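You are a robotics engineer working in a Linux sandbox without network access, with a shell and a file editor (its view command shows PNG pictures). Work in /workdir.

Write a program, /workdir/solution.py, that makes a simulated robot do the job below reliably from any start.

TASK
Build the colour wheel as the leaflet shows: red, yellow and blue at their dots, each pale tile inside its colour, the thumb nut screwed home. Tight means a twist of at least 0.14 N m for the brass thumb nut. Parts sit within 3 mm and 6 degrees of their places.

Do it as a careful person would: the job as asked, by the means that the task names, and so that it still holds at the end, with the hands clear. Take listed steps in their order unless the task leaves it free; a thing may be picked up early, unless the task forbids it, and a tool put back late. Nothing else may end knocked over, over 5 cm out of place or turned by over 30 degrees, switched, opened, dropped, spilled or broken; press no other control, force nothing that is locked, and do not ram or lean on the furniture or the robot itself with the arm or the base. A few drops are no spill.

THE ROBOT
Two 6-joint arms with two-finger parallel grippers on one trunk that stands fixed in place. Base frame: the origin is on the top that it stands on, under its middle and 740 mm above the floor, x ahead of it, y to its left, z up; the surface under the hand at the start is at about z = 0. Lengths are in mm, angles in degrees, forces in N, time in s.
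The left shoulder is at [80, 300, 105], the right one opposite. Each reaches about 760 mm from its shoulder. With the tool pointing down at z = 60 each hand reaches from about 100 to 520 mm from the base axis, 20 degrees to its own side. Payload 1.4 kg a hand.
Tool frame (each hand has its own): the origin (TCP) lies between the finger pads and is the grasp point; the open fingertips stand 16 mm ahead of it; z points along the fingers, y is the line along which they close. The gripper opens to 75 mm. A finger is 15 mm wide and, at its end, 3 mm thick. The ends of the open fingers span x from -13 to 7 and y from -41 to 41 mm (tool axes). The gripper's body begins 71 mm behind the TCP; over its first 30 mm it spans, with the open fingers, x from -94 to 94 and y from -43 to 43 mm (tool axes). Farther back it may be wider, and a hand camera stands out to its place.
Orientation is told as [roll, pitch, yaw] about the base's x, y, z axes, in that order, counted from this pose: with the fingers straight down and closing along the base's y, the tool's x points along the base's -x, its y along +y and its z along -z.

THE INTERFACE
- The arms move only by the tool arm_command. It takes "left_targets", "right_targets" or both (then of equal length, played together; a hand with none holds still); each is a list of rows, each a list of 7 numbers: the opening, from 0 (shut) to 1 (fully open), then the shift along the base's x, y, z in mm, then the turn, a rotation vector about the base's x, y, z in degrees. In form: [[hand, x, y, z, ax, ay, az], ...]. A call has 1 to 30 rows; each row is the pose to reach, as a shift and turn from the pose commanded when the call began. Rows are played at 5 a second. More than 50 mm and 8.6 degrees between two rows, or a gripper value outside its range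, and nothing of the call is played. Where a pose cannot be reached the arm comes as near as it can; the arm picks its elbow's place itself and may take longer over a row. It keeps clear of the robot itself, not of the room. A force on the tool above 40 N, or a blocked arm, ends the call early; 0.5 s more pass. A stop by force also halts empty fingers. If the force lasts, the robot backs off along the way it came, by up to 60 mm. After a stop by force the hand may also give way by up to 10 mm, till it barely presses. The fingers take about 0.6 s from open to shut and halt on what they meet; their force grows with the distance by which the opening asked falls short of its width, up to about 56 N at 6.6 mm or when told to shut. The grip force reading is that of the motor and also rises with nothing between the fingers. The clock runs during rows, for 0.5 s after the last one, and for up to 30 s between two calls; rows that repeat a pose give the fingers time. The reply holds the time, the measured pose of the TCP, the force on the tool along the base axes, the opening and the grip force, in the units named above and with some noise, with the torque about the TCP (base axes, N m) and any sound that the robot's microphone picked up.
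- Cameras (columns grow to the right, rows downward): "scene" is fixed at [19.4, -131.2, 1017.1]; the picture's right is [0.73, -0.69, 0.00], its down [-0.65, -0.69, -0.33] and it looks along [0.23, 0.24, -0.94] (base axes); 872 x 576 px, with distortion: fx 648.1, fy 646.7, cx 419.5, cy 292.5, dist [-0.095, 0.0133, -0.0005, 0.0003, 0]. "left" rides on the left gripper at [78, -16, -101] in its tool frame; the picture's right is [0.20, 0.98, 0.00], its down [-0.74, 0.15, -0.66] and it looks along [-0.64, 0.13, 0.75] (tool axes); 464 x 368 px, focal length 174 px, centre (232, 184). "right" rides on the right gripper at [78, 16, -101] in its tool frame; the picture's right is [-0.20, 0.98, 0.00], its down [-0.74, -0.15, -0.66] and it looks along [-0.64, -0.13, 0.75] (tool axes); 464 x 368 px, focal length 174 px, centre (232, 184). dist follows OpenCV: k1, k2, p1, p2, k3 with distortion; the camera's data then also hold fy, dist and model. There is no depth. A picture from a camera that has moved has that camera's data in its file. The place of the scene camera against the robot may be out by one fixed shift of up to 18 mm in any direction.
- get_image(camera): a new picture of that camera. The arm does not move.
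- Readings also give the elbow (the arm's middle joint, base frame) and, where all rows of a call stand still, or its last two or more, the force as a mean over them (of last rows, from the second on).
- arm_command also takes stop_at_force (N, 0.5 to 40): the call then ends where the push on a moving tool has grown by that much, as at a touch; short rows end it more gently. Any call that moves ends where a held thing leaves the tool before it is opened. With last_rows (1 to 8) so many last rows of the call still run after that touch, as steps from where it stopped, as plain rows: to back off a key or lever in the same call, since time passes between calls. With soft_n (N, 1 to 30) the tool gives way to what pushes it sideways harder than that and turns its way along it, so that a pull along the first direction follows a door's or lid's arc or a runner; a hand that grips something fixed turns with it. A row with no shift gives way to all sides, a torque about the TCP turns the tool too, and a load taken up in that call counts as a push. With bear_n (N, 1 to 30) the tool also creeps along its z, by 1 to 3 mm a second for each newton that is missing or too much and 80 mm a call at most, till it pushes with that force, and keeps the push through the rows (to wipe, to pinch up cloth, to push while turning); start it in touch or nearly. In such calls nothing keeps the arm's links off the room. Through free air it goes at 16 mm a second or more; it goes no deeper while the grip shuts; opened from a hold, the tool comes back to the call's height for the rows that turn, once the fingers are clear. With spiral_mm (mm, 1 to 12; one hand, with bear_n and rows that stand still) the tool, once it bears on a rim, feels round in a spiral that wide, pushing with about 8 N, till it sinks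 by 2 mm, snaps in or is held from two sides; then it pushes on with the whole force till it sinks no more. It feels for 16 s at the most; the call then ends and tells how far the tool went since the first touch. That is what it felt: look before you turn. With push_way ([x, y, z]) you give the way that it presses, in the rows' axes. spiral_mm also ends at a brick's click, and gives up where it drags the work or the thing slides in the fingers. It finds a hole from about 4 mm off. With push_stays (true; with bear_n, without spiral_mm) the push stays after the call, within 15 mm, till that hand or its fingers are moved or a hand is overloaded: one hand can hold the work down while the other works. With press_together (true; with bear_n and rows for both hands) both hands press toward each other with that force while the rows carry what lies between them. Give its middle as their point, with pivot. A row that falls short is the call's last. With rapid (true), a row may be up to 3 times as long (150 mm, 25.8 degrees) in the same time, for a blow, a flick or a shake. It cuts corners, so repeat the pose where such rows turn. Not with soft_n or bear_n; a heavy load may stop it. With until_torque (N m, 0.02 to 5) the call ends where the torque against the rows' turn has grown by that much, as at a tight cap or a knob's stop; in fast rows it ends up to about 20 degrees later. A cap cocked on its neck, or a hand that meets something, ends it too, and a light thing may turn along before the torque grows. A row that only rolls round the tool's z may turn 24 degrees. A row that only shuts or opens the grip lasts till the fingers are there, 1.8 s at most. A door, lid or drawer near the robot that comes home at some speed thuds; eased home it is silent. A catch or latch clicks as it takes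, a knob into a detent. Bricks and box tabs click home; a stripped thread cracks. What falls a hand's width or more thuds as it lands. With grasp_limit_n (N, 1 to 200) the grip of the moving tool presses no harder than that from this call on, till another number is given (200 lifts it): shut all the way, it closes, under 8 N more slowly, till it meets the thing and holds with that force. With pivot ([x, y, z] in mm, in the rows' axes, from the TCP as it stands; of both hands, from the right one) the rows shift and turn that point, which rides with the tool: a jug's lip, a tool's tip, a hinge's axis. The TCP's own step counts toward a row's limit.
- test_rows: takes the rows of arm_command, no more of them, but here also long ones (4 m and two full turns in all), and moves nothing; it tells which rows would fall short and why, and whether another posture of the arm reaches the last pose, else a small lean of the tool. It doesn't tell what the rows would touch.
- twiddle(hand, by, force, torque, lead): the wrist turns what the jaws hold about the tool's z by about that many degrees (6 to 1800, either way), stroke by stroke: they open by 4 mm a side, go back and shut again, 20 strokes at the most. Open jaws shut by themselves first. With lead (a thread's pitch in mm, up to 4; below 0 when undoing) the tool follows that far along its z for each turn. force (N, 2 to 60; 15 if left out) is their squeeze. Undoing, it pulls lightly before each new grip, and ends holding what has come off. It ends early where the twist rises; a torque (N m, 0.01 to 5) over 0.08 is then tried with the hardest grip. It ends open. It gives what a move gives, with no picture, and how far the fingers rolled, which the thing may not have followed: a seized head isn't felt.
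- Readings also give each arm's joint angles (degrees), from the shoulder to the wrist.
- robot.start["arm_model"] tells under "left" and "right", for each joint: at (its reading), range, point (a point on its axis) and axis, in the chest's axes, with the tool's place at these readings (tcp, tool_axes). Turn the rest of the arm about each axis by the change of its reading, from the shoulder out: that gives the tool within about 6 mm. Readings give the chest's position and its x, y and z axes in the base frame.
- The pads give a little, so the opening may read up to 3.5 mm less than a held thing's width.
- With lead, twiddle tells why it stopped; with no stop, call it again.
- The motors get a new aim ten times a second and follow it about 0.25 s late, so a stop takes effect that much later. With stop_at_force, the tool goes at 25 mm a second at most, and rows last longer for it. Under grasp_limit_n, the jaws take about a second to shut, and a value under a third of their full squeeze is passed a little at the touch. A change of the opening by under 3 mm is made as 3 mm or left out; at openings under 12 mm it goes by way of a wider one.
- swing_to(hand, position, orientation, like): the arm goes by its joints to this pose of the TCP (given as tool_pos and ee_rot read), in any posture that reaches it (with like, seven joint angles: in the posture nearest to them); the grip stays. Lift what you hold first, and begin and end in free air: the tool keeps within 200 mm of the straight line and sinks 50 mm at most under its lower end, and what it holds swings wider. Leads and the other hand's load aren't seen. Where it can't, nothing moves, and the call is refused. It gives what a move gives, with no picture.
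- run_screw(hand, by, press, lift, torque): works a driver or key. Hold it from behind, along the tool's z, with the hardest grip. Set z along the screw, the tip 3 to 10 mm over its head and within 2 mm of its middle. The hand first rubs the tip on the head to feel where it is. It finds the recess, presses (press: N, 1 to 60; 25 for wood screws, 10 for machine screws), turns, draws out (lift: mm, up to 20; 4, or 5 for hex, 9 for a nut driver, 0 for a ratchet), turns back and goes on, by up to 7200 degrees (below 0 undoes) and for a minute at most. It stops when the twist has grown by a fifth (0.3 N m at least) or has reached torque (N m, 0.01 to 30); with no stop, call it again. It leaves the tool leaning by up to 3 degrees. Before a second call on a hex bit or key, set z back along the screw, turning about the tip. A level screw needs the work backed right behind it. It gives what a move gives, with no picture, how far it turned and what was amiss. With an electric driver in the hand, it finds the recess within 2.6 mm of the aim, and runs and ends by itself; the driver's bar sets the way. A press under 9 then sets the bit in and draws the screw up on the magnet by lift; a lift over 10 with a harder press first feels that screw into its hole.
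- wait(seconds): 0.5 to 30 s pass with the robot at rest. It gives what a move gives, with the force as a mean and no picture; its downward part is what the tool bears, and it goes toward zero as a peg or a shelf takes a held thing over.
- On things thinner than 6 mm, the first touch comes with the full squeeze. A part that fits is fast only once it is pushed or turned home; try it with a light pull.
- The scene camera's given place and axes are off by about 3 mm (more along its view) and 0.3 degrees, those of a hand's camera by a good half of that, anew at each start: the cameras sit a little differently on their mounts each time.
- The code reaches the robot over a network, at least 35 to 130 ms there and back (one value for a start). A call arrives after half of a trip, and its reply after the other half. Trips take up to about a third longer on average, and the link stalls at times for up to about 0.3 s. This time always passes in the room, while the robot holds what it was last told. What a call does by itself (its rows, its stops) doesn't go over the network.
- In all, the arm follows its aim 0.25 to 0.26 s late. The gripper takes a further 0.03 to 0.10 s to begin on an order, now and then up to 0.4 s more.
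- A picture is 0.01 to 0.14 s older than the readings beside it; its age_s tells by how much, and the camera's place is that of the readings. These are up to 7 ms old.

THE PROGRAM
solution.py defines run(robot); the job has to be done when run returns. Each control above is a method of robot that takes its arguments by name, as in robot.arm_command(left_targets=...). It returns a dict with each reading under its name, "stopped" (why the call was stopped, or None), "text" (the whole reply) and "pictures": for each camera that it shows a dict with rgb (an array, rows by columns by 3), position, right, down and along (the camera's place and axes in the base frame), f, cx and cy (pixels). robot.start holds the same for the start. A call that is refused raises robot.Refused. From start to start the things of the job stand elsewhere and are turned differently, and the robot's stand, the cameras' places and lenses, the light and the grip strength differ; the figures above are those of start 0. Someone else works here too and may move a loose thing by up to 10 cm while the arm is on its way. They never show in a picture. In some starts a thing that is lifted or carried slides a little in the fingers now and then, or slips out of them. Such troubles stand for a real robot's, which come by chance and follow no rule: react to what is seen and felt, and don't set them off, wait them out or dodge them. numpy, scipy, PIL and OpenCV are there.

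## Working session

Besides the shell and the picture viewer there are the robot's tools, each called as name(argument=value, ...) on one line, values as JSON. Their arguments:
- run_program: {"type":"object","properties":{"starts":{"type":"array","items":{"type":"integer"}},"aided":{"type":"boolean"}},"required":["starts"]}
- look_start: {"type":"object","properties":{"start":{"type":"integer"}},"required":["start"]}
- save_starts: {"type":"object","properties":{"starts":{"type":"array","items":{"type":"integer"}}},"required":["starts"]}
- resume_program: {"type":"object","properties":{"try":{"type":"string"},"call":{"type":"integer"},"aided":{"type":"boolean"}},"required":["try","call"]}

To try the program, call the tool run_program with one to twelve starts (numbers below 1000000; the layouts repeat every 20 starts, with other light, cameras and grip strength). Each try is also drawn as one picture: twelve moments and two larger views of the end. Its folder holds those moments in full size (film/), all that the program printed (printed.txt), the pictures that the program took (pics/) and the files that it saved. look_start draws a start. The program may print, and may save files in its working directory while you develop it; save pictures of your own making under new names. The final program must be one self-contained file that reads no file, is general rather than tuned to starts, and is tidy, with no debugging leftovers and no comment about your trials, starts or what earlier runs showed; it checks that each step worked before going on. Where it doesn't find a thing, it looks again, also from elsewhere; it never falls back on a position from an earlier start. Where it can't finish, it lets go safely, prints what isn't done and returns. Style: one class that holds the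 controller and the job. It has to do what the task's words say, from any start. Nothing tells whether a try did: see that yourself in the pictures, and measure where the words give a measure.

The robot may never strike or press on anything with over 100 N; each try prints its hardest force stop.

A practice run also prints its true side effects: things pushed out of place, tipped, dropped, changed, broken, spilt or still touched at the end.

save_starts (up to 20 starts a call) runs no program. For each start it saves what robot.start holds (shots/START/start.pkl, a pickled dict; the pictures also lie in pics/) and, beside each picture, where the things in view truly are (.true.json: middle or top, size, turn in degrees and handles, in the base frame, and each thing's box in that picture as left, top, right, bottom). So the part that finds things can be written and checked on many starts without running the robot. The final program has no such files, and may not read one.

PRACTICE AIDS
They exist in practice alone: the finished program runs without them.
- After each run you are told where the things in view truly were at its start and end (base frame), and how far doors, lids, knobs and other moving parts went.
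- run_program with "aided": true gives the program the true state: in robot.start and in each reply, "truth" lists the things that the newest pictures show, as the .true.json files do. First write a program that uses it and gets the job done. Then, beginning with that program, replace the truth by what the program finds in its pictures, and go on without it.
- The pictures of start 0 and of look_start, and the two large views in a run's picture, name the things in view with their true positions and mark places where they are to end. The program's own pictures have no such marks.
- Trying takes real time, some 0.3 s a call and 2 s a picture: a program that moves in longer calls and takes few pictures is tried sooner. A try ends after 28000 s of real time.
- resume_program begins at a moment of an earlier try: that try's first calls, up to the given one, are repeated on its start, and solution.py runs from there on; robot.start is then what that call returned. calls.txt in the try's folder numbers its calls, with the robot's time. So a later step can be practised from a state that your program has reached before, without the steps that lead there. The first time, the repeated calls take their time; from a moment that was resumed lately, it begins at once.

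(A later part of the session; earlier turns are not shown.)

```bash
cd /workdir && cat src/a_head.py
```

```text
"""Build the colour wheel: twelve tiles, then spacer, pointer and thumb nut, in the leaflet's order.

The arms' readings are degrees off and their joints stick, so each arm is first calibrated against
the board's white lattice. Parts are found by fitting their edges in the hand cameras' pictures, and
a held part is lined up with its place in one and the same picture. Lengths in mm, angles in radians
unless a name or call says otherwise; a pose is a 4 x 4 matrix.
"""
from contextlib import suppress
from itertools import product
from types import SimpleNamespace

import cv2
import numpy as np
from scipy.optimize import least_squares, linear_sum_assignment
from scipy.spatial.transform import Rotation

DEG = np.pi / 180
DOWN = np.diag([-1.0, 1.0, -1.0, 1.0])      # the tool with its fingers straight down
JOINTS = [0, 1, 3, 4, 5, 6]                 # the readings that belong to real joints
DITHER = np.array([0.7, 1.2, -1.2, 0.9, 0.7, 0.9]) * DEG    # just beyond each joint's friction
STIFFNESS = np.array([80, 80, 80, 10, 10, 10]) * 1000.0     # of the joints, in N mm per radian
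TIP = 16.0                                  # fingertips ahead of the TCP
OPEN = 75.0                                 # the widest opening
FINGER = np.array([[5, 0, 16], [-6, 0, 16], [5, 3, 16], [-6, 3, 16], [10, 0, -58], [10, 23, -58],
                   [-62, 0, -58], [-62, 23, -58], [10, 0, -72], [10, 24, -72]], float)
BODY = np.array([[-94, -43, -71], [-94, 43, -71], [94, -35, -85], [94, 35, -85]], float)    # the hand's corners

TRAY_Z, POCKET_Z, LATTICE_Z, POST_Z = 4.0, 11.5, 19.5, 69.5
BOARD_RADIUS, DOT_RADIUS = 116.0, 107.0
FLAT, ASKEW = (1.5, 0.7, 0.7), (4, 8, 8)    # play in height and tilt (degrees) of a part that was laid or fell
# The colours in the leaflet's order: the pockets' direction from the red dot (degrees), and the hue
# and saturation of the large and of the pale tile.
COLOURS = {"blue": (120, (223, 0.62), (217, 0.28)), "yellow": (240, (49, 0.74), (52, 0.29)),
           "red": (0, (0, 0.65), (0, 0.28)), "purple": (60, (268, 0.51), (270, 0.22)),
           "green": (180, (133, 0.51), (121, 0.2)), "orange": (300, (23, 0.74), (27, 0.48))}
POINTER_YAW = 300 * DEG                     # the pointer lies on the line from blue to orange
HOVER = 6.0                                 # how far above the post a part is lined up
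PITCH, TIGHT = 1.25, 0.14                   # the nut's thread, and its least twist in N m
# How a tile goes into its pocket. Each stage: outward and upward of its seat (mm), inner edge down
# and twist (degrees), push inward and downward (N), rows. The first is where it is lined up.
TIPPING = [(3.5, 17.0, 10, 0.0, 0.0, 0.0, 0),
           (3.5, 6.5, 10, 0.0, 0.0, 0.6, 5),
           (-0.7, 6.5, 10, 0.0, 2.0, 0.5, 8),
           (-0.7, 4.0, 7, 1.5, 2.0, 1.0, 3),
           (-0.7, 2.0, 4, -1.5, 2.0, 1.5, 4),
           (0.0, 0.0, 0, 0.0, 0.0, 2.5, 4)]


# ---------------------------------------------------------------------------------------- geometry

def pose_of(shift=(0, 0, 0), turn=(0, 0, 0)):
    """The pose with this translation and rotation vector."""
    pose = np.eye(4)
    pose[:3, :3] = cv2.Rodrigues(np.array(turn, float))[0]
    pose[:3, 3] = shift
    return pose


def level_pose(x, y, z, yaw):
    """A pose without tilt."""
    return pose_of((x, y, z), (0, 0, yaw))


def inverse(pose):
    result = np.eye(4)
    result[:3, :3] = pose[:3, :3].T
    result[:3, 3] = -pose[:3, :3].T @ pose[:3, 3]
    return result


def turn_of(pose):
    """The rotation vector of a pose."""
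    return Rotation.from_matrix(pose[:3, :3]).as_rotvec()


def offset_of(pose):
    """Translation and rotation vector as six numbers."""
    return np.r_[pose[:3, 3], turn_of(pose)]


def yaw_of(pose):
    return np.arctan2(pose[1, 0] - pose[0, 1], pose[0, 0] + pose[1, 1])


def levelled(pose, z=None):
    """The pose without its tilt, perhaps at another height."""
    return level_pose(pose[0, 3], pose[1, 3], pose[2, 3] if z is None else z, yaw_of(pose))


def moved(pose, shift=(0, 0, 0), turn=(0, 0, 0)):
    """The pose turned about its own origin and shifted, both in base axes."""
    result = pose_of(turn=turn) @ pose
    result[:3, 3] = pose[:3, 3] + shift
    return result


def at_height(pose, z):
    return moved(pose, (0, 0, z - pose[2, 3]))


def carry(pose, points):
    """Points given in the frame of a pose, in the frame that the pose is given in."""
    return points @ pose[:3, :3].T + pose[:3, 3]


def gap(a, b):
    """Horizontal distance between two poses."""
    return np.hypot(*(a[:2, 3] - b[:2, 3]))


def wrap(angle, period=2 * np.pi):
    """The angle brought to within half a period of zero."""
    return (angle + period / 2) % period - period / 2


def axes_pose(axes, position):
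    """The pose with these nearly orthonormal axes and this position."""
    u, _, v = np.linalg.svd(np.array(axes, float).T)
    pose = np.eye(4)
    pose[:3, :3] = u @ v
    pose[:3, 3] = position
    return pose


def read_tool(reply, side):
    """A tool's pose as its arm reads it."""
    turn = Rotation.from_euler("xyz", reply[side + "_ee_rot"], degrees=True).as_rotvec()
    return pose_of(reply[side + "_tool_pos"], turn) @ DOWN


def read_camera(picture):
    """A hand camera's pose as its arm reads it."""
    return axes_pose([picture["right"], picture["down"], picture["along"]], picture["position"])


# ------------------------------------------------------------------------------- shapes of the parts

def fan(first, last, count):
    """Unit vectors at evenly spaced angles."""
    angles = np.linspace(first, last, count)
    return np.c_[np.cos(angles), np.sin(angles)]


def circle(count):
    return fan(0, 2 * np.pi * (1 - 1 / count), count)


def raised(points, z):
    """Points of a plane at this height."""
    return np.c_[points, np.full(len(points), float(z))]


def along(normals):
    """Directions of an outline with these outward normals."""
    return raised(np.c_[-normals[:, 1], normals[:, 0]], 0)


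def sector_outline(inner, outer, inset, spacing):
    """Points and outward normals of a sixth of a ring, centred on the x axis."""
    points, normals = [], []
    for radius, sign in ((outer, 1), (inner, -1)):
        half = np.pi / 6 - np.arcsin((inset + 1.8) / radius)
        rays = fan(-half, half, int(2 * half * radius / spacing) + 2)
        points.append(rays * radius)
        normals.append(rays * sign)
    for sign in (1, -1):
        ray, normal = np.array([0.75 ** 0.5, sign * 0.5]), np.array([-0.5, sign * 0.75 ** 0.5])
        radii = np.linspace(inner + 1.8, outer - 1.8, int((outer - inner) / spacing))
        points.append(radii[:, None] * ray - inset * normal)
        normals.append(np.tile(normal, (len(radii), 1)))
    return np.vstack(points), np.vstack(normals)


def blade_outline():
    """Points and outward normals of the pointer's two blades."""
    x = np.linspace(16, 70, 16)
    points = np.c_[x, 9.5 - x / 9]
    normals = np.tile(np.array([1, 9]) / np.hypot(1, 9), (len(x), 1))
    flips = [(1, 1), (1, -1), (-1, 1), (-1, -1)]
    return np.vstack([points * f for f in flips]), np.vstack([normals * f for f in flips])


def make_shape(radius, foot, top, hole, grip_z, period, outline=None, plate=None, seat_radius=0.0, least=0.62):
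    """An upright cylinder (knob, hub or body) and perhaps a flat plate; the origin is under the cylinder.

    The shape repeats after a turn by the period (0 if it's round); at least that share of its edges must be seen.
    """
    points, normals = outline or (circle(24) * radius, circle(24))
    points = points - (seat_radius, 0)
    return SimpleNamespace(radius=radius, foot=foot, top=top, hole=hole, grip_z=grip_z, period=period,
                           points=points, normals=normals, plate=plate, seat_radius=seat_radius, least=least,
                           face=plate[1] if plate else top, span=np.linalg.norm(points, axis=1).max() + 2, lie=None)


def make_posture(lie, turned, stroke, **changes):
    """The shape of a nut that isn't upright; lie is the pose of the upright nut's frame in this shape's.

    The stroke gives the grip's height and the hand's lean (degrees) before and after a tip toward the turned shape.
    """
    return SimpleNamespace(**{**vars(NUT), "foot": 0, "lie": lie, "turned": turned, "stroke": stroke, **changes})


LARGE = make_shape(6.5, 10, 27, 0, 26.0, 2 * np.pi, sector_outline(58.7, 97.3, 2.7, 2.6), (0, 10), 78.0)
SMALL = make_shape(6.5, 10, 27, 0, 26.0, 2 * np.pi, sector_outline(22.7, 53.3, 2.7, 1.8), (0, 10), 38.0)
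SPACER = make_shape(11.9, 1, 24, 4.4, 25.0, 0)
POINTER = make_shape(13.0, 0, 14, 4.4, 19.0, np.pi, blade_outline(), (1.5, 8.4))
NUT = make_shape(13.3, 3, 14, 4.2, 19.0, 0, least=0.5)
ON_EDGE = make_posture(pose_of((-9, 0, 13.6), (0, np.pi / 2, 0)), NUT, ((13.5, -30), (11, 42)),
                       top=27, grip_z=23.0, period=2 * np.pi)
OVERTURNED = make_posture(pose_of((0, 0, 14), (0, np.pi, 0)), ON_EDGE, ((7.5, -32), (15, 44)), face=10, grip_z=18.0)
POSTURES = (NUT, ON_EDGE, OVERTURNED)


def flanks(radius, heights, eye):
    """Points on the two lines that bound an upright cylinder as seen from the eye."""
    half = np.arccos(min(1, radius / np.hypot(*eye[:2])))
    rays = fan(-half, half, 2) @ level_pose(0, 0, 0, np.arctan2(eye[1], eye[0]))[:2, :2].T
    return np.vstack([raised(rays * radius, z) for z in heights])


def nut_edges(eye):
    """Points and directions of the edges of the nut's rim, boss and bore that show from an eye on any side."""
    rings = [(circle(count), radius, z) for count, radius, z in
             ((40, 13.6, 14), (40, 13.6, 4.5), (28, 9, 0), (16, 4.2, 14), (16, 4.2, 0))]
    sides = flanks(13.6, (6, 8, 10, 12), eye)
    points = np.vstack([raised(rays * radius, z) for rays, radius, z in rings] + [sides])
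    directions = np.vstack([along(rays) for rays, _, _ in rings] + [np.tile([0, 0, 1.0], (len(sides), 1))])
    sight = (eye - points) / np.linalg.norm(eye - points, axis=1, keepdims=True)
    x, y, z = (points + sight * np.arange(1, 28)[:, None, None]).T
    shown = ~((np.hypot(x, y) < np.where(z > 4.7, 13.3, 8.7)) & (abs(z - 7) < 6.8)).any(1)
    return points[shown], directions[shown]


def part_edges(shape, eye):
    """Points and directions of the edges that show from an eye given in the part's frame."""
    if shape.lie is not None:
        points, directions = nut_edges(carry(inverse(shape.lie), eye))
        return carry(shape.lie, points), directions @ shape.lie[:3, :3].T
    points, directions = [], []

    def add(xy, normals, z, shown):
        points.append(raised(xy[shown], z))
        directions.append(along(normals[shown]))

    def facing(xy, normals, slant=0.22):
        return ((eye[:2] - xy) * normals).sum(1) > slant * eye[2]

    if shape.plate:
        xy, normals = shape.points, shape.normals
        wall = facing(xy, normals, 0)       # of a wall seen at a grazing angle only the foot shows clearly
        for z, shown in ((shape.plate[1], ~wall | facing(xy, normals)), (shape.plate[0], wall)):
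            sight = (eye[:2] - xy) * (shape.top - z) / (eye[2] - z)
            nearest = np.clip(-(xy * sight).sum(1) / ((sight ** 2).sum(1) + 1e-9), 0, 1)
            clear = np.linalg.norm(xy + nearest[:, None] * sight, axis=1) > shape.radius + 2
            add(xy, normals, z, shown & clear)
    rays = circle(int(shape.radius * 3))
    add(rays * shape.radius, rays, shape.top, slice(None))
    if shape.hole:
        add(circle(16) * shape.hole, circle(16), shape.top, slice(None))
    if shape is not POINTER:
        add(rays * shape.radius, rays, shape.foot, facing(rays * shape.radius, rays))
        if np.hypot(*eye[:2]) > 0.3 * eye[2]:
            points.append(flanks(shape.radius, np.arange(shape.foot + 2, shape.top - 1, 2.5), eye))
            directions.append(np.tile([0, 0, 1.0], (len(points[-1]), 1)))
    return np.vstack(points), np.vstack(directions)


def board_edges():
    """Edges of the white lattice and its dots, at z = 0, each running with the white on its left."""
    points, normals = [circle(200) * BOARD_RADIUS], [circle(200)]
    for angle in range(0, 360, 60):
        turn = level_pose(0, 0, 0, angle * DEG)[:2, :2].T
        for inner, outer in ((58, 98), (22, 54)):
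            xy, out = sector_outline(inner, outer, 2, 3.5)
            points.append(xy @ turn)
            normals.append(-out @ turn)
        if angle % 120 == 0:
            points.append((circle(14) * 6.5 + (DOT_RADIUS, 0)) @ turn)
            normals.append(-circle(14) @ turn)
    return raised(np.vstack(points), 0), along(np.vstack(normals))


BOARD_EDGES = board_edges()


# ------------------------------------------------------------------------------------------ pictures

def project(view, points):
    """Pixels of points given in the base frame; points behind the camera land outside the picture."""
    local = (points - view.pose[:3, 3]) @ view.pose[:3, :3]
    pixels = view.f * local[..., :2] / np.maximum(local[..., 2:], 1) + view.centre
    return np.where(local[..., 2:] > 1, np.clip(pixels, -4000, 4000), -4000.0)


def sample(image, pixels, outside=0):
    """An image's values at these pixels."""
    pixels = np.atleast_2d(pixels).astype(np.float32)
    grid = pixels.reshape(len(pixels), -1, 2)
    values = cv2.remap(image, grid, None, cv2.INTER_LINEAR, borderMode=cv2.BORDER_CONSTANT,
                       borderValue=(outside,) * 4)
    return values.reshape(pixels.shape[:-1] + image.shape[2:])


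def cover(mask, pixels, margin):
    """Mark the convex hull of these pixels, and a margin round it."""
    hull = cv2.convexHull(np.round(pixels).astype(np.int32))
    cv2.fillConvexPoly(mask, hull, 1)
    cv2.polylines(mask, [hull], True, 1, 2 * margin + 1)


def top_view(view, centre, half, z, scale):
    """The picture laid onto a level plane (rows along x, columns along y), where it's valid, and the grid."""
    steps = np.arange(-half, half, 1 / scale)
    x, y = np.meshgrid(centre[0] + steps, centre[1] + steps, indexing="ij")
    grid = np.stack([x, y, np.full_like(x, z)], -1)
    pixels = project(view, grid)
    return sample(view.image, pixels), sample(view.hidden, pixels, 1) == 0, grid


def peaks(score, count, radius, least):
    """Indices of the highest local maxima."""
    tops = (score == cv2.dilate(score, np.ones((2 * radius + 1,) * 2))) & (score > least)
    places = np.argwhere(tops)
    return [tuple(p) for p in places[np.argsort(-score[tops])[:count]]]


def seek_edges(view, points, directions, reach, white):
    """Look across the model's edges for those in the picture: the points in sight, their normals and offsets."""
    pixels = project(view, points)
    usable = sample(view.hidden, pixels, 1) == 0
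    points, pixels = points[usable], pixels[usable]
    if len(points) == 0:
        return points, pixels, np.zeros(0)
    run = project(view, points + 0.3 * directions[usable]) - pixels
    run /= np.linalg.norm(run, axis=1, keepdims=True) + 1e-9
    normals = np.c_[-run[:, 1], run[:, 0]]
    steps = np.arange(-np.ceil(2 * reach) - 2, np.ceil(2 * reach) + 3) / 2
    line = pixels[:, None] + normals[:, None] * steps[:, None]
    profile = sum(sample(view.image, line + side * run[:, None]) for side in (-1, 0, 1)) / 3
    if white:
        slope = profile[:, :-2].min(2) - profile[:, 2:].min(2)
    else:
        slope = np.linalg.norm(profile[:, :-2] - profile[:, 2:], axis=2)
    slope *= sample(view.hidden, line[:, 1:-1], 1) == 0
    before, middle, after, steps = slope[:, :-2], slope[:, 1:-1], slope[:, 2:], steps[2:-2]
    strength = np.where((middle >= before) & (middle >= after) & (middle > 5), middle, 0)
    worth = np.sqrt(strength) if white else np.minimum(strength, 30)
    best = np.argmax(worth * np.exp(-0.5 * (steps / reach) ** 2), axis=1)
    a, b, c, found = (values[np.arange(len(best)), best] for values in (before, middle, after, strength))
    offsets = steps[best] + 0.25 * (a - c) / np.minimum(a - 2 * b + c, -1e-6)
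    return points, normals, np.where(found > 0, offsets, np.nan)


def fit_edges(view, shape, pose, sigma, reaches=(4, 2.5, 1.5, 1.5), prior=None, axes=None):
    """Refine the pose of a part (or of the board, without a shape) until its edges lie on the picture's.

    sigma is the spread (mm, degrees) round the prior, in the axes of another pose; both are the given pose
    unless named. The result tells how many edge points were in sight and which share of them matched.
    """
    from_prior = inverse(pose if prior is None else prior)
    scaled = np.kron(np.eye(2), np.eye(3) if axes is None else (from_prior @ axes)[:3, :3]) / sigma
    scaled[:, 3:] /= DEG
    firmness = scaled @ scaled.T
    share, count = 0.0, 0
    for reach in reaches:
        local, directions = part_edges(shape, carry(inverse(pose), view.pose[:3, 3])) if shape else BOARD_EDGES
        points, normals, offsets = seek_edges(view, carry(pose, local), directions @ pose[:3, :3].T, reach, not shape)
        count, found = len(points), np.isfinite(offsets)
        if found.sum() < 8:
            return SimpleNamespace(pose=pose, share=0.0, count=count)
        points, normals, offsets = points[found], normals[found], offsets[found]
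        seen = carry(inverse(view.pose), points)
        pull = np.c_[normals, -(normals * seen[:, :2]).sum(1) / seen[:, 2]] * view.f / seen[:, 2:]
        pull = pull @ view.pose[:3, :3].T @ pose[:3, :3]
        jacobian = np.c_[pull, np.cross(carry(inverse(pose), points), pull)]
        so_far, step = offset_of(from_prior @ pose), np.zeros(6)
        for width in reach * np.array([1, 0.6, 0.4, 0.3, 0.3]):
            weights = 1 / (1 + ((offsets - jacobian @ step) / width) ** 2) / (0.4 * reach) ** 2
            information = jacobian.T @ (jacobian * weights[:, None]) + firmness
            step = np.linalg.solve(information, jacobian.T @ (weights * offsets) - firmness @ so_far)
        pose = pose @ pose_of(step[:3], step[3:])
        share = (abs(offsets - jacobian @ step) < 0.7).sum() / count
    return SimpleNamespace(pose=pose, share=share, count=count)


def share_of(fit):
    return fit.share


def colour_of(view, shape, pose):
    """Hue (degrees), saturation, brightness and doubt of each colour that a part's upper face may have.

    There are several where a channel is overexposed, since that may be brighter than it shows.
    """
    if shape.plate:
        xy = shape.points - shape.normals * (1.0 if shape is POINTER else 3.0)
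    else:
        xy = shape.normals * (shape.radius + shape.hole) / 2 * ((0.5, 1) if shape is ON_EDGE else 1)
    pixels = project(view, carry(pose, raised(xy, shape.face)))
    shown = sample(view.hidden, pixels, 1) == 0
    rgb = np.median(sample(view.image, pixels[shown]), axis=0) if shown.any() else np.zeros(3)
    gains = np.array(list(product(*[(1, 1.08, 1.16, 1.24) if level > 248 else (1,) for level in rgb])))
    colours = cv2.cvtColor((rgb * gains / view.white / 255).astype(np.float32)[None], cv2.COLOR_RGB2HSV)[0]
    return np.c_[colours, (((gains - 1) / 0.2) ** 2).sum(1)]


def spot_parts(view, shape, centre, floor, play):
    """Things of this shape that lie near the centre, with so much play in their height and tilt."""
    scale = 0.7
    image, valid, grid = top_view(view, centre, 140 + shape.span, floor + shape.face, scale)
    dx, dy = (cv2.Sobel(image, cv2.CV_32F, *order) / 8 for order in ((0, 1), (1, 0)))
    weight = cv2.erode(valid.astype(np.uint8), np.ones((3, 3))) / ((dx ** 2 + dy ** 2).sum(2) + 40)
    fields = [cv2.GaussianBlur((field.sum(2) * weight).astype(np.float32), (0, 0), 0.9)
              for field in (dx ** 2 - dy ** 2, 2 * dx * dy)]
    points, normals = shape.points, shape.normals
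    if shape.hole:
        points, normals = np.vstack([points, circle(8) * shape.hole]), np.vstack([normals, circle(8)])
    middle = int(shape.span * scale) + 1
    yaws = np.arange(0, shape.period - 1e-6, 3.5 / shape.span) if shape.plate else [0.0]
    best, best_yaw = np.zeros(valid.shape, np.float32), np.zeros(valid.shape)
    for yaw in yaws:
        turn = level_pose(0, 0, 0, yaw)[:2, :2].T
        cells = tuple(np.round(points @ turn * scale).astype(int).T + middle)
        doubled = 2 * (np.arctan2(normals[:, 1], normals[:, 0]) + yaw)
        score = 0
        for field, wave in zip(fields, (np.cos, np.sin)):
            kernel = np.zeros((2 * middle + 1,) * 2, np.float32)
            np.add.at(kernel, cells, wave(doubled) / len(points))
            score = score + cv2.filter2D(field, -1, kernel, borderType=cv2.BORDER_CONSTANT)
        best_yaw[score > best] = yaw
        best = np.maximum(best, score)
    fits = []
    for cell in peaks(best, 12, 2, 0.2):
        away = np.r_[grid[cell][:2] - view.pose[:2, 3], 0] / (view.pose[2, 3] - floor)
        for slide, turn in product((0, 5), np.arange(12) * np.pi / 6 if shape is ON_EDGE else [0]):
            start = level_pose(*(np.r_[grid[cell][:2], floor] + slide * away), best_yaw[cell] + turn)
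            fits.append(fit_edges(view, shape, start, (20, 20, *play, 20), (3, 2, 1.5)))
    found = []
    for fit in sorted(fits, key=lambda fit: -fit.share):
        if fit.share > 0.45 and fit.count > 30 and all(gap(fit.pose, other.pose) > 18 for other in found):
            whole = len(part_edges(shape, carry(inverse(fit.pose), view.pose[:3, 3]))[0])
            fit.shape, fit.worth = shape, fit.share * np.sqrt(min(1, fit.count / whole))
            fit.colours = [colour_of(view, shape, fit.pose)]
            found.append(fit)
    return found


def turn_to_dots(view, pose):
    """The board's pose turned in sixths till its x axis points at the red dot, and how clear that is."""
    rays = raised(circle(6) * DOT_RADIUS, 0)
    pixels = project(view, carry(pose, rays))
    beside = project(view, carry(pose @ level_pose(0, 0, 0, 8 * DEG), rays))
    shown = (sample(view.hidden, pixels, 1) == 0) & (sample(view.hidden, beside, 1) == 0)
    ratio = (sample(view.image, pixels) + 5) / (sample(view.image, beside) + 5)
    tints = np.array([[1, 0.3, 0.3], [1, 1, 1], [0.35, 0.5, 0.95], [1, 1, 1], [1, 0.95, 0.35], [1, 1, 1]])
    ratio /= ratio.max(1, keepdims=True)
    misfit = [(((np.roll(ratio, -k, 0) - tints) ** 2).sum(1) * np.roll(shown, -k)).sum() for k in range(6)]
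    first, second = np.argsort(misfit)[:2]
    return pose @ level_pose(0, 0, 0, first * np.pi / 3), misfit[second] - misfit[first]


def spot_board(view, pivot, tilts):
    """Search a whole picture for the board, allowing for a hand that leans by these tilts about the pivot."""
    scale, trials = 0.4, []
    radii = np.hypot(*np.mgrid[-52:53, -52:53]) / scale
    rim, around = (radii > 99) & (radii < 115), (abs(radii - DOT_RADIUS) > 11) & (abs(radii - DOT_RADIUS) < 21)
    for tilt in tilts:
        lean = pose_of(pivot, np.r_[tilt, 0]) @ pose_of(-pivot)
        leaning = SimpleNamespace(**{**vars(view), "pose": lean @ view.pose})
        image, valid, grid = top_view(leaning, pivot, 400, LATTICE_Z, scale)
        whiteness = image.min(2) / (image.max(2) + 30) * valid
        sums = [[cv2.filter2D(layer.astype(np.float32), -1, (band / band.sum()).astype(np.float32),
                              borderType=cv2.BORDER_CONSTANT) for layer in (whiteness, valid)]
                for band in (rim, around)]
        (inside, inside_seen), (outside, outside_seen) = sums
        score = (inside / (inside_seen + 1e-3) - outside / (outside_seen + 1e-3)) * np.sqrt(abs(inside_seen))
        score[np.minimum(inside_seen, outside_seen) < 0.25] = 0
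        trials += [(score[cell], inverse(lean), grid[cell]) for cell in peaks(score, 2, 8, 0.03)]
    spread = 0.7 if len(tilts) == 1 else 4
    sigma, fits = (30, 30, 4 * spread, spread, spread, 30), []
    for _, unlean, centre in sorted(trials, key=lambda trial: -trial[0])[:4]:
        for yaw in np.arange(0, 60, 10) * DEG:
            fits.append(fit_edges(view, None, unlean @ level_pose(*centre, yaw), sigma, (9, 6, 4, 2.5, 1.5)))
    best = max(fits, key=lambda fit: fit.share * fit.count, default=None)
    if best is None or best.share < 0.5 or best.count < 150:
        return None
    pose, clarity = turn_to_dots(view, best.pose)
    return fit_edges(view, None, pose, sigma, (2, 1.5)) if clarity > 0.12 else None


def rim_colours(view, board):
    """Samples of the board's white rim."""
    pixels = project(view, carry(board, raised(circle(90) * DOT_RADIUS, 0)))
    return sample(view.image, pixels)[sample(view.hidden, pixels, 1) == 0]


def white_of(samples):
    """A camera's colour cast, from samples of something white that aren't overexposed."""
    samples = samples[np.argsort(samples.max(1))]
    samples = samples[:max(40, (samples.max(1) < 250).sum())]
    return np.median(samples / samples.max(1, keepdims=True), axis=0)


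def hide(view, shape, pose, margin):
    """Mark the pixels that a part hides."""
    for outline, heights in ((circle(16) * shape.radius, (shape.foot, shape.top)), (shape.points, shape.plate)):
        if heights:
            corners = np.vstack([raised(outline, z) for z in heights])
            cover(view.hidden, project(view, carry(pose, corners)), margin)


def make_view(picture, pose, tool, opening, white):
    """A hand camera's picture with its true pose, and the pixels that the gripper hides."""
    image = cv2.GaussianBlur(np.asarray(picture["rgb"], np.float32), (0, 0), 0.6)
    view = SimpleNamespace(image=image, pose=pose, f=picture["f"], white=white,
                           centre=np.array([picture["cx"], picture["cy"]]) - 0.5,
                           hidden=np.ones(image.shape[:2], np.uint8))
    view.hidden[3:int(0.68 * len(image)), 3:-3] = 0
    for side in (1, -1):
        cover(view.hidden, project(view, carry(tool, (FINGER + (0, opening / 2, 0)) * (1, side, 1))), 3)
    return view
```

```bash
cd /workdir && cat src/b_arm.py
```

```text
# -------------------------------------------------------------------------------------------- an arm

def describe_arm(start, side):
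    """An arm's geometry, and room for what is learnt about it."""
    model, chest = start["arm_model"][side], np.array(start["chest position"])
    axes, tool = np.array(model["axis"], float)[JOINTS], read_tool(start, side)
    arm = SimpleNamespace(side=side, sign=1 if side == "left" else -1,
                          at=np.radians(model["at"])[JOINTS], limits=np.radians(model["range"])[JOINTS],
                          axes=axes / np.linalg.norm(axes, axis=1, keepdims=True),
                          points=np.array(model["point"])[JOINTS] + chest,
                          home=axes_pose(model["tool_axes"], model["tcp"] + chest),
                          mount=inverse(tool) @ read_camera(start["pictures"][side]),
                          errors=np.zeros(15), white=np.ones(3), aim=tool, opening=OPEN, board=None, parked=True)
    arm.joints = solve(arm, tool, arm.at)
    return arm


def forward(arm, joints):
    """The tool's pose as the arm reads it, and its Jacobian."""
    pose, axes, points = np.eye(4), [], []
    for axis, point, angle in zip(arm.axes, arm.points, joints - arm.at):
        axes.append(pose[:3, :3] @ axis)
        points.append(pose[:3, :3] @ point + pose[:3, 3])
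        link = pose_of(turn=axis * angle)
        link[:3, 3] = point - link[:3, :3] @ point
        pose = pose @ link
    pose = pose @ arm.home
    return pose, np.vstack([np.cross(axes, pose[:3, 3] - points).T, np.transpose(axes)])


def solve(arm, pose, joints):
    """Joint readings for a pose as the arm reads it, or None."""
    for _ in range(25):
        now, jacobian = forward(arm, joints)
        miss = np.r_[pose[:3, 3] - now[:3, 3], turn_of(pose @ inverse(now))]
        if abs(miss).max() < 1e-3:
            return joints
        step = np.linalg.lstsq(jacobian, miss, rcond=None)[0]
        joints = joints + step * min(1, 0.5 / abs(step).max())
    return None


def true_tool(arm, joints, errors=None):
    """Where the tool really is. The errors are six joint offsets, six of the camera's mount and a shift."""
    errors = arm.errors if errors is None else errors
    return moved(forward(arm, joints + errors[:6])[0], errors[12:])


def true_mount(arm, errors=None):
    """Where the camera really sits in the tool's frame."""
    errors = arm.errors if errors is None else errors
    return arm.mount @ pose_of(errors[6:9], errors[9:12])


def bearing(arm, pose):
    """Direction from the arm's base to a pose."""
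    return np.arctan2(pose[1, 3] - arm.points[0, 1], pose[0, 3] - arm.points[0, 0])


def joints_for(arm, tool):
    """Joint readings that truly bring the tool to this pose, whatever the joints' limits, or None."""
    heading = bearing(arm, tool @ pose_of((-44, 0, -120)))
    roll = wrap(yaw_of(tool @ DOWN) - heading)
    seed = np.r_[heading / arm.axes[0, 2], np.radians([25, 85, 60, 90]), roll / arm.axes[5, 2]]
    joints = solve(arm, moved(tool, -arm.errors[12:]), seed)
    return None if joints is None else joints - arm.errors[:6]


def leeway(arm, joints):
    """How far the joints are from their limits."""
    if joints is None:
        return -np.inf
    return min((joints - arm.limits[:, 0]).min(), (arm.limits[:, 1] - joints).min())


def joints_leaning(arm, tool):
    """Joint readings for the pose, with the fingers leaning outward as far as the wrist's limit demands."""
    heading = bearing(arm, tool)
    for lean in np.arange(0, 45, 2) * DEG:
        joints = joints_for(arm, moved(tool, turn=lean * np.array([np.sin(heading), -np.cos(heading), 0])))
        if leeway(arm, joints) > 2 * DEG:
            return joints
    return None


def joints_pushing(arm, tool, force):
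    """The joints' aim with which the tool, held at this pose, pushes with this force."""
    joints = joints_leaning(arm, tool)
    return None if joints is None else joints + forward(arm, joints)[1][:3].T @ force / STIFFNESS


def upright(x, y, z, yaw, lean=0.0):
    """A tool pose with the fingers down, or leaning away from the camera."""
    return level_pose(x, y, z, yaw) @ DOWN @ pose_of(turn=(0, -lean, 0))
```

```bash
cd /workdir && sed -n 1,400p src/c_job.py
```

```text
# ----------------------------------------------------------------------------------------- the parts

def list_parts():
    """The parts in the leaflet's order, each with its colour and its seat in the board's frame."""
    def part(name, shape, tint, seat):
        return SimpleNamespace(name=name, shape=shape, tint=tint, seat=seat, placed=False,
                               seen=None, near=np.array([330, 0]), fallen=False, failures=[], misses=[])

    parts = [part(f"{kind} {name} tile", shape, tints[k],
                  level_pose(0, 0, POCKET_Z - LATTICE_Z, angle * DEG) @ pose_of((shape.seat_radius, 0, 0)))
             for k, (kind, shape) in enumerate((("large", LARGE), ("pale", SMALL)))
             for name, (angle, *tints) in COLOURS.items()]
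    z = 0.0
    for name, shape, tint in (("spacer", SPACER, (29, 0.5)), ("pointer", POINTER, None),
                              ("thumb nut", NUT, (42, 0.78))):
        parts.append(part(name, shape, tint, level_pose(0, 0, z, POINTER_YAW)))
        z += shape.top
    return parts


def colour_misfit(part, colours):
    """How far the colours seen of a thing are from a part's; up to about 16 it may be that part."""
    def misfit(hue, saturation, value, doubt):
        if part.tint is None:
            return (np.maximum(0, value - 0.3) / 0.06) ** 2
        spread = 16 if 90 < part.tint[0] < 320 else 8
        return (wrap(hue - part.tint[0], 360) / spread) ** 2 + ((saturation - part.tint[1]) / 0.09) ** 2 + doubt

    return np.average([min(misfit(*colour.T).min(), 30) for colour in colours],
                      weights=[len(colour) ** -0.5 for colour in colours])


def tipped(out, up, tilt, twist):
    """A tile's pose in the frame of its seat at a stage of TIPPING."""
    return pose_of((out, 0, up), (0, -tilt * DEG, twist * DEG))


def entry_of(part):
    """The pose, in the frame of its seat, in which a part is lined up."""
    if part.shape.hole:
        return pose_of((0, 0, POST_Z - LATTICE_Z - part.seat[2, 3] + HOVER))
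    return tipped(*TIPPING[0][:4])


def alike_poses(shape, pose):
    """The poses in which a part looks the same."""
    return [pose @ level_pose(0, 0, 0, yaw) for yaw in np.arange(0, 2 * np.pi - 1e-6, shape.period or np.pi / 6)]


def grasps_of(shape):
    """Poses of the tool in a part's frame, each with a cost, the upright ones first."""
    grasps, yaws = [], range(-105, 106, 15) if shape is SMALL else range(-180, 180, 15)
    if shape is POINTER or shape is ON_EDGE:
        yaws = (0, 180)
    for lean, cost in ((0, 0), (10 * DEG, 1.5), (-10 * DEG, 4.5), (20 * DEG, 6), (30 * DEG, 12)):
        z = shape.grip_z + TIP * (np.cos(lean) - 1) + 5 * abs(np.sin(lean))     # the fingertips stay as high
        grasps += [(upright(0, 0, z, yaw * DEG, lean), cost) for yaw in yaws]
    return grasps


def clearance(points, opening):
    """How far these points in the tool's frame are, at least, from the fingers and the gap between them."""
    x, y, z = points[points[:, 2] < TIP].T
    depth = (TIP - z) / 74
    beside = [-6 - 56 * depth - x, x - 5 - 5 * depth, abs(y) - opening / 2 - 3 - 20 * depth]
    return np.max(beside, axis=0).min(initial=np.inf)


def merit(fit):
    """How well a thing's edges matched, less what its tilt makes doubtful."""
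    return fit.worth - 0.6 * np.arccos(min(1, fit.pose[2, 2]))


class ColourWheel:
    """The controller of both arms, and the job."""

    def __init__(self, robot):
        self.robot, self.reply = robot, robot.start
        self.arms = [describe_arm(robot.start, side) for side in ("left", "right")]
        self.parts = list_parts()
        self.nut = self.parts[-1]
        self.held = None                        # the part in hand
        self.taken, self.grip = None, None      # its pose in the tool's frame when it was taken, and now
        self.homes = []                         # where the parts lay at first
        self.far = 510.0                        # the leaflet stands beyond this x
        self.tight = False

    # ---------------------------------------------------------------------------------------- moving

    def command(self, arm, rows, aim, **options):
        """Play rows that end at this aim. False if the arm was stopped; its aim is then where it stands."""
        self.reply = self.robot.arm_command(**{arm.side + "_targets": rows}, **options)
        tool = read_tool(self.reply, arm.side)
        self.read_joints(arm, tool)
        self.log('call', 'arm_command', arm, {arm.side + '_targets': rows, **options})  #DEV
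        stopped = self.reply["stopped"] or "out of reach" in self.reply["text"]
        arm.aim = tool if stopped else aim
        return not stopped

    def read_joints(self, arm, tool):
        """Take over the arm's joint readings, refined by the finer reading of its tool."""
        coarse = np.radians(self.reply[arm.side + "_joint angles"])[JOINTS]
        fine = solve(arm, tool, coarse)
        arm.joints = coarse if fine is None else fine

    def width(self, arm):
        return self.reply[arm.side + "_width"]

    def tool(self, arm):
        return true_tool(arm, arm.joints)

    def play(self, arm, path):
        """Send an arm along these joint readings, about one row for each. False if it was stopped."""
        poses = [arm.aim]
        for pose in (forward(arm, joints)[0] for joints in path if joints is not None):
            last = poses[-1]
            shift, turn = pose[:3, 3] - last[:3, 3], turn_of(pose @ inverse(last))
            steps = int(max(np.linalg.norm(shift) / 48, np.linalg.norm(turn) / (8.3 * DEG))) + 1
            poses += [moved(last, shift * k / steps, turn * k / steps) for k in range(1, steps + 1)]
        poses.pop(0)
        while poses:
            rows = []
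            while poses and len(rows) < 30:
                turn = turn_of(poses[0] @ inverse(arm.aim)) / DEG
                if np.linalg.norm(turn) > 165:
                    break
                last = poses.pop(0)
                rows.append(np.r_[arm.opening / OPEN, last[:3, 3] - arm.aim[:3, 3], turn].tolist())
            if not self.command(arm, rows, last):
                return False
        return True

    def ease_along(self, arm, legs, fade=10):
        """Short moves, each a pose, the push there and a number of rows, with a dither against sticking."""
        path = [solve(arm, arm.aim, arm.joints)]
        for pose, force, rows in legs:
            goal = joints_pushing(arm, pose, np.array(force, float))
            if goal is None or path[0] is None:
                return False
            path += list(np.linspace(path[-1], goal, rows + 1)[1:])
        path = path[1:] + path[-1:] * fade
        return self.play(arm, [joints + DITHER * (-1) ** k * min(1, (len(path) - 1 - k) / fade)
                               for k, joints in enumerate(path)])

    def ease_to(self, arm, tool):
        """A short move through free air, from which the arm's lag is learnt unless something holds the hand up."""
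        distance = np.linalg.norm(tool[:3, 3] - self.tool(arm)[:3, 3])
        arrived = self.ease_along(arm, [(tool, (0, 0, 0), int(distance / 7) + 1)])
        read = read_tool(self.reply, arm.side)
        lag = read[:3, 3] - arm.aim[:3, 3]
        if arrived and (lag[2] < 0 or self.reply[arm.side + "_force"][2] < 4):
            arm.aim = moved(arm.aim, np.where(abs(lag) > 4, 0.8, [0.5, 0.5, 0.2]) * lag,
                            0.4 * turn_of(read @ inverse(arm.aim)))

    def touch_down(self, arm, tool):
        """Lower the hand till it rests lightly on something that is expected at this pose."""
        for beyond in (7, 12):
            self.ease_along(arm, [(moved(tool, (0, 0, -beyond)), (0, 0, 0), 5)], 6)
            if self.tool(arm)[2, 3] > tool[2, 3] - beyond + 5:
                return True
        return False

    def vertical(self, arm, start, z, pace=20.0):
        """Joint readings that take the tool from a pose straight up or down to a height."""
        heights = np.linspace(start[2, 3], z, int(abs(z - start[2, 3]) / pace) + 2)[1:]
        return [joints_leaning(arm, at_height(start, height)) for height in heights]

    def cruising_height(self, arm, tool):
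        """The TCP height at which the hand and its load pass over the knobs and, near it, over the post."""
        below, span = (self.held.shape.grip_z, max(50, self.held.shape.span)) if self.held else (16, 50)
        near = np.clip((span + 80 - gap(tool, arm.board)) / 50, 0, 1) if arm.board is not None else 1
        return below + 54 + 36 * near

    def travel(self, arm, goal):
        """Up, across and down to a tool pose. False if the arm didn't get there."""
        if arm.parked:
            for other in self.arms:
                if not other.parked:
                    self.park(other)
        arm.parked = False
        here = self.tool(arm)
        above = [at_height(pose, max(pose[2, 3], self.cruising_height(arm, pose))) for pose in (here, goal)]
        first, last = (joints_leaning(arm, pose) for pose in above)
        if first is None or last is None:
            return False
        path = self.vertical(arm, here, above[0][2, 3]) + [first]
        steps = int(max(gap(here, goal) / 32, abs(last - first).max() / (7 * DEG))) + 2
        for share in np.linspace(0, 1, steps + 1)[1:]:
            pose = true_tool(arm, first + (last - first) * share)
            pose[0, 3] = min(pose[0, 3], max(here[0, 3], goal[0, 3]) + 5)
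            z = (1 - share) * above[0][2, 3] + share * above[1][2, 3]
            path.append(joints_leaning(arm, at_height(pose, max(z, self.cruising_height(arm, pose)))))
        path += [last] + self.vertical(arm, above[1], goal[2, 3])
        self.play(arm, path + path[-1:])
        return np.linalg.norm(self.tool(arm)[:3, 3] - goal[:3, 3]) < 16

    def rise(self, arm, by, pace=10.0):
        here = self.tool(arm)
        path = self.vertical(arm, here, here[2, 3] + by, pace)
        self.play(arm, path + path[-1:])

    def set_jaws(self, arm, opening, **options):
        """Open or shut the jaws while the hand stands still."""
        arm.opening = opening
        self.command(arm, [[opening / OPEN, 0, 0, 0, 0, 0, 0]] * 2, arm.aim, **options)

    def park(self, arm):
        """Move a hand out of the other one's way."""
        arm.parked = False
        self.travel(arm, upright(330, arm.sign * 450, 120, arm.sign * 0.4))
        arm.parked = True

    # --------------------------------------------------------------------------------------- looking

    def look(self, arm):
        """A new view from an arm's camera."""
        picture = self.robot.get_image(camera=arm.side)["pictures"][arm.side]
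        self.read_joints(arm, read_camera(picture) @ inverse(arm.mount))
        tool = self.tool(arm)
        self.log('view', arm, picture, SimpleNamespace(pose=tool @ true_mount(arm)))  #DEV
        return make_view(picture, tool @ true_mount(arm), tool, self.width(arm) + 1, arm.white)

    def fit_board(self, view, pose, spread):
        """Refine the board's pose on the edges that its tiles leave in sight."""
        view = SimpleNamespace(**{**vars(view), "hidden": view.hidden.copy()})
        for part in self.parts:
            if part.placed:
                hide(view, part.shape, pose @ part.seat @ pose_of((0, 0, 4)), 1)
        sigma = (10, 10, 4 * spread, spread, spread, 10)
        fit = fit_edges(view, None, levelled(pose, LATTICE_Z), sigma, (6, 4, 2.5, 1.5, 1.5))
        self.note('board', fit.share, fit.count, fit.pose[:3, 3], turn_of(fit.pose) / DEG)  #DEV
        self.log('fit', None, fit)  #DEV
        return fit.pose if fit.share > 0.6 and fit.count > 70 else None

    def find_board(self, arm, view, spread=0.5):
        """Bring the board's pose up to date from a picture; spread is how far (degrees) the hand may lean."""
        pose = self.fit_board(view, arm.board, spread)
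        if pose is None:
            self.note('BOARD LOST')  #DEV
            fit = spot_board(view, self.tool(arm)[:3, 3], [np.zeros(2)])
            pose = None if fit is None else self.fit_board(view, fit.pose, spread)
            if pose is None:
                return False
            change = levelled(pose, LATTICE_Z) @ inverse(levelled(arm.board, LATTICE_Z))
            for other in self.arms:
                other.board = None if other.board is None else change @ other.board
        arm.board = pose
        return True

    def seek_board(self, arm):
        """Look for the board from several sides, and give the picture that shows it."""
        self.note('SEEK BOARD')  #DEV
        for turn, lean in ((0, 0), (50, 0), (-50, 0), (0, 15), (0, -15)):
            self.travel(arm, self.viewpoint(arm, arm.board, turn * DEG, lean * DEG, 145))
            view = self.look(arm)
            if self.find_board(arm, view, 1.0):
                return view
        raise RuntimeError("the board can't be found")

    def look_at_board(self, arm):
        """A picture that shows the board: from where the hand is or, failing that, from elsewhere."""
        view = self.look(arm)
        return view if self.find_board(arm, view) else self.seek_board(arm)

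    def viewpoint(self, arm, target, turn, lean, z=125):
        """A tool pose that looks at a target, turned by so much from the arm's own heading."""
        yaw = bearing(arm, target) + turn
        place = target[:2, 3] - (40 + 200 * lean) * np.array([np.cos(yaw), np.sin(yaw)])
        base = arm.points[0, :2]
        radius = np.linalg.norm(place - base)
        return upright(*(base + (place - base) * np.clip(radius, 210, 390) / radius), z, yaw, lean)

    def fit_errors(self, arm, sightings, touched=False):
        """Choose the arm's errors so that all sightings show one level board. Gives the worst misfit."""
        spread = np.r_[np.array([0.6, 0.6, 0.6, 4, 3, 2]) * DEG, [2] * 3, [0.15 * DEG] * 3]
        noise = np.array([0.8, 0.8, 0.5, 0.1 * DEG, 0.1 * DEG, 0.2 * DEG])

        def boards(errors):
            return [true_tool(arm, joints, errors) @ true_mount(arm, errors) @ seen for joints, seen in sightings]

        def misfits(values):
            errors, board = values[:15], inverse(level_pose(*values[15:17], LATTICE_Z, values[17]))
            tip = carry(inverse(true_mount(arm, errors) @ sightings[-1][1]), np.array([0, 0, TIP]))
            at_home = true_tool(arm, arm.at, errors)[:3, 3] - arm.home[:3, 3]
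            return np.concatenate([offset_of(board @ pose) / noise for pose in boards(errors)]
                                  + [[touched * tip[2] / 0.2], errors[:12] / spread, at_home / (3, 3, 12)])

        last = boards(arm.errors)[-1]
        result = least_squares(misfits, np.r_[arm.errors, last[:2, 3], yaw_of(last)], x_scale="jac")
        arm.errors = result.x[:15]
        arm.board = boards(arm.errors)[-1]
        self.note('calib', arm.side, arm.errors[:6] / DEG, arm.errors[6:9], arm.errors[12:], 'worst', abs(result.fun[:-15]).max(), 'board', arm.board[:3, 3], yaw_of(arm.board) / DEG)  #DEV
        return abs(result.fun[:-15]).max()

    def calibrate(self, arm):
        """Learn an arm's errors and its camera's colour cast from several views of the board."""
        tilts = [np.array([a, b]) * DEG for a in (-4, 0, 4) for b in (-4, 0, 4)]
        for x, y in ((310, 100), (260, 40), (330, 180), (240, 140)):
            self.travel(arm, upright(x, arm.sign * y, 140, -arm.sign * 0.4))
            view = self.look(arm)
            fit = spot_board(view, self.tool(arm)[:3, 3], tilts)
            if fit is None:
                continue
            sightings, whites = [(arm.joints, inverse(view.pose) @ fit.pose)], [rim_colours(view, fit.pose)]
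            worst = self.fit_errors(arm, sightings)
            for turn, lean, z in ((75, 0, 125), (0, -12, 110), (-75, 0, 125), (0, 18, 125)):
                self.travel(arm, self.viewpoint(arm, arm.board, turn * DEG, lean * DEG, z))
                view = self.look(arm)
                if self.find_board(arm, view, 3 / len(sightings)):
                    sightings.append((arm.joints, inverse(view.pose) @ arm.board))
                    whites.append(rim_colours(view, arm.board))
                    worst = self.fit_errors(arm, sightings)
            arm.white = white_of(np.vstack(whites))
            self.note('white', arm.white)  #DEV
            if len(sightings) >= 4 and worst < 5 and self.touch_rim(arm):
                sightings.append((arm.joints, inverse(self.tool(arm) @ true_mount(arm)) @ arm.board))
                worst = self.fit_errors(arm, sightings, True)
                self.rise(arm, 30)
                if worst < 5:
                    return
        raise RuntimeError("the board can't be found")

    def touch_rim(self, arm):
        """Rest the shut fingertips on the board's rim and look at the board from there."""
        heading = bearing(arm, arm.board)
        x, y = arm.board[:2, 3] - DOT_RADIUS * np.array([np.cos(heading), np.sin(heading)])
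        tool = upright(x, y, LATTICE_Z + TIP, heading)
        arm.opening = 0
        self.travel(arm, moved(tool, (0, 0, 20)))
        self.ease_to(arm, moved(tool, (0, 0, 9)))
        return self.touch_down(arm, tool) and self.find_board(arm, self.look(arm))

    def recognise(self, arm, view):
        """Add the loose things in a picture to those seen before."""
        loose = [part for part in self.parts if not part.placed]
        fits = []
        for shape in (LARGE, SMALL, SPACER, POINTER, NUT):
            alike = [part for part in loose if part.shape is shape]
            fits += [fit for fit in (spot_parts(view, shape, self.tool(arm)[:3, 3], TRAY_Z, FLAT) if alike else [])
                     if fit.worth > shape.least and gap(fit.pose, arm.board) > BOARD_RADIUS
                     and min(colour_misfit(part, fit.colours) for part in alike) < 16]
        self.share_out(fits)

    def share_out(self, fits=()):
        """Decide by shape and colour which of the loose things, known or newly seen, is which part."""
        loose, things = [part for part in self.parts if not part.placed], []
        for fit in sorted([part.seen for part in loose if part.seen] + list(fits), key=lambda fit: -fit.worth):
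            same = next((thing for thing in things if gap(thing.pose, fit.pose) < 22), None)
            if same is None and fit.pose[0, 3] < self.far:
                things.append(fit)
            elif same and same.shape is fit.shape:
                same.colours = same.colours + fit.colours
        misfits = np.array([[colour_misfit(part, thing.colours) if thing.shape is part.shape else np.inf
                             for thing in things] for part in loose])
        likely = misfits < np.minimum(16, misfits.min(0) + 4)
        costs = np.where(likely, misfits + [20 * (1 - thing.worth) for thing in things], 30)
        choice = dict(zip(*linear_sum_assignment(costs)))
        for k, part in enumerate(loose):
            before = part.seen  #DEV
            part.seen = things[choice[k]] if k in choice and likely[k, choice[k]] else None
            if part.seen and before is not part.seen: self.log('fit', part.shape, part.seen); self.note('  saw', part.name, part.seen.worth, part.seen.pose[:3, 3], yaw_of(part.seen.pose) / DEG, part.seen.colours[0][0], misfits[k, choice[k]], 'SWAP' if before and gap(before.pose, part.seen.pose) > 22 else '')  #DEV

    def recognise_fallen(self, arm, view, part):
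        """Look for a part that fell: it may lie askew, on the board or on other parts."""
        others = [arm.board @ other.seat if other.placed else other.seen.pose for other in self.parts
                  if other is not part and other.shape is part.shape and (other.placed or other.seen)]
        floors = [TRAY_Z, POCKET_Z, LATTICE_Z] + [LATTICE_Z + part.seat[2, 3] + 6] * (part is self.nut)
        fits = [fit for shape, floor in product(POSTURES if part is self.nut else [part.shape], floors)
                for fit in spot_parts(view, shape, self.tool(arm)[:3, 3], floor, ASKEW)
                if fit.worth > part.shape.least and colour_misfit(part, fit.colours) < 7 and fit.pose[0, 3] < self.far
                and all(np.linalg.norm(fit.pose[:3, 3] - pose[:3, 3]) > 8 for pose in others)
                and sum(gap(fit.pose, pose) < 18 for pose in part.misses) < 3]
        for fit in fits: self.note('  fallen?', _shape_name(fit.shape), fit.worth, fit.share, fit.pose[:3, 3], turn_of(fit.pose) / DEG, colour_misfit(part, fit.colours))  #DEV
        part.seen = max(fits, key=lambda fit: fit.worth - colour_misfit(part, fit.colours) / 40, default=None)
        if part.seen: self.log('fit', part.seen.shape, part.seen)  #DEV

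    def peer_at(self, arm, place, turn=0.0):
        """A view of a place on the table from close by."""
        arm.opening = OPEN
        tool = self.viewpoint(arm, level_pose(*place, 0, 0), turn, -8 * DEG, 90)
        self.travel(arm, at_height(tool, max(90, self.cruising_height(arm, tool))))
        return self.look(arm)

    def examine(self, arm, nut):
        """Tell from three sides which way up the fallen nut lies, if that's what was seen."""
        where, fits = nut.seen.pose, []
        for turn in (50, -50, 0):
            view = self.peer_at(arm, where[:2, 3], turn * DEG)
            fits += [fit for shape in POSTURES for fit in spot_parts(view, shape, where[:3, 3], where[2, 3], ASKEW)
                     if gap(fit.pose, where) < 18 and colour_misfit(nut, fit.colours) < 16]
        for fit in fits: self.note('  posture?', _shape_name(fit.shape), fit.worth, merit(fit), fit.pose[:3, 3], turn_of(fit.pose) / DEG, colour_misfit(nut, fit.colours))  #DEV
        nut.shape = max(POSTURES, key=lambda shape: sum(max(0, merit(fit) - 0.4) for fit in fits if fit.shape is shape))
        nut.seen = max((fit for fit in fits if fit.shape is nut.shape and fit.worth > 0.6), key=merit, default=None)
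        self.note('EXAMINED', _shape_name(nut.shape), nut.seen and nut.seen.pose[:3, 3], 'true', self.truth(nut, where))  #DEV
        if not nut.seen:
            nut.misses.append(where)

    def survey(self, arm):
```

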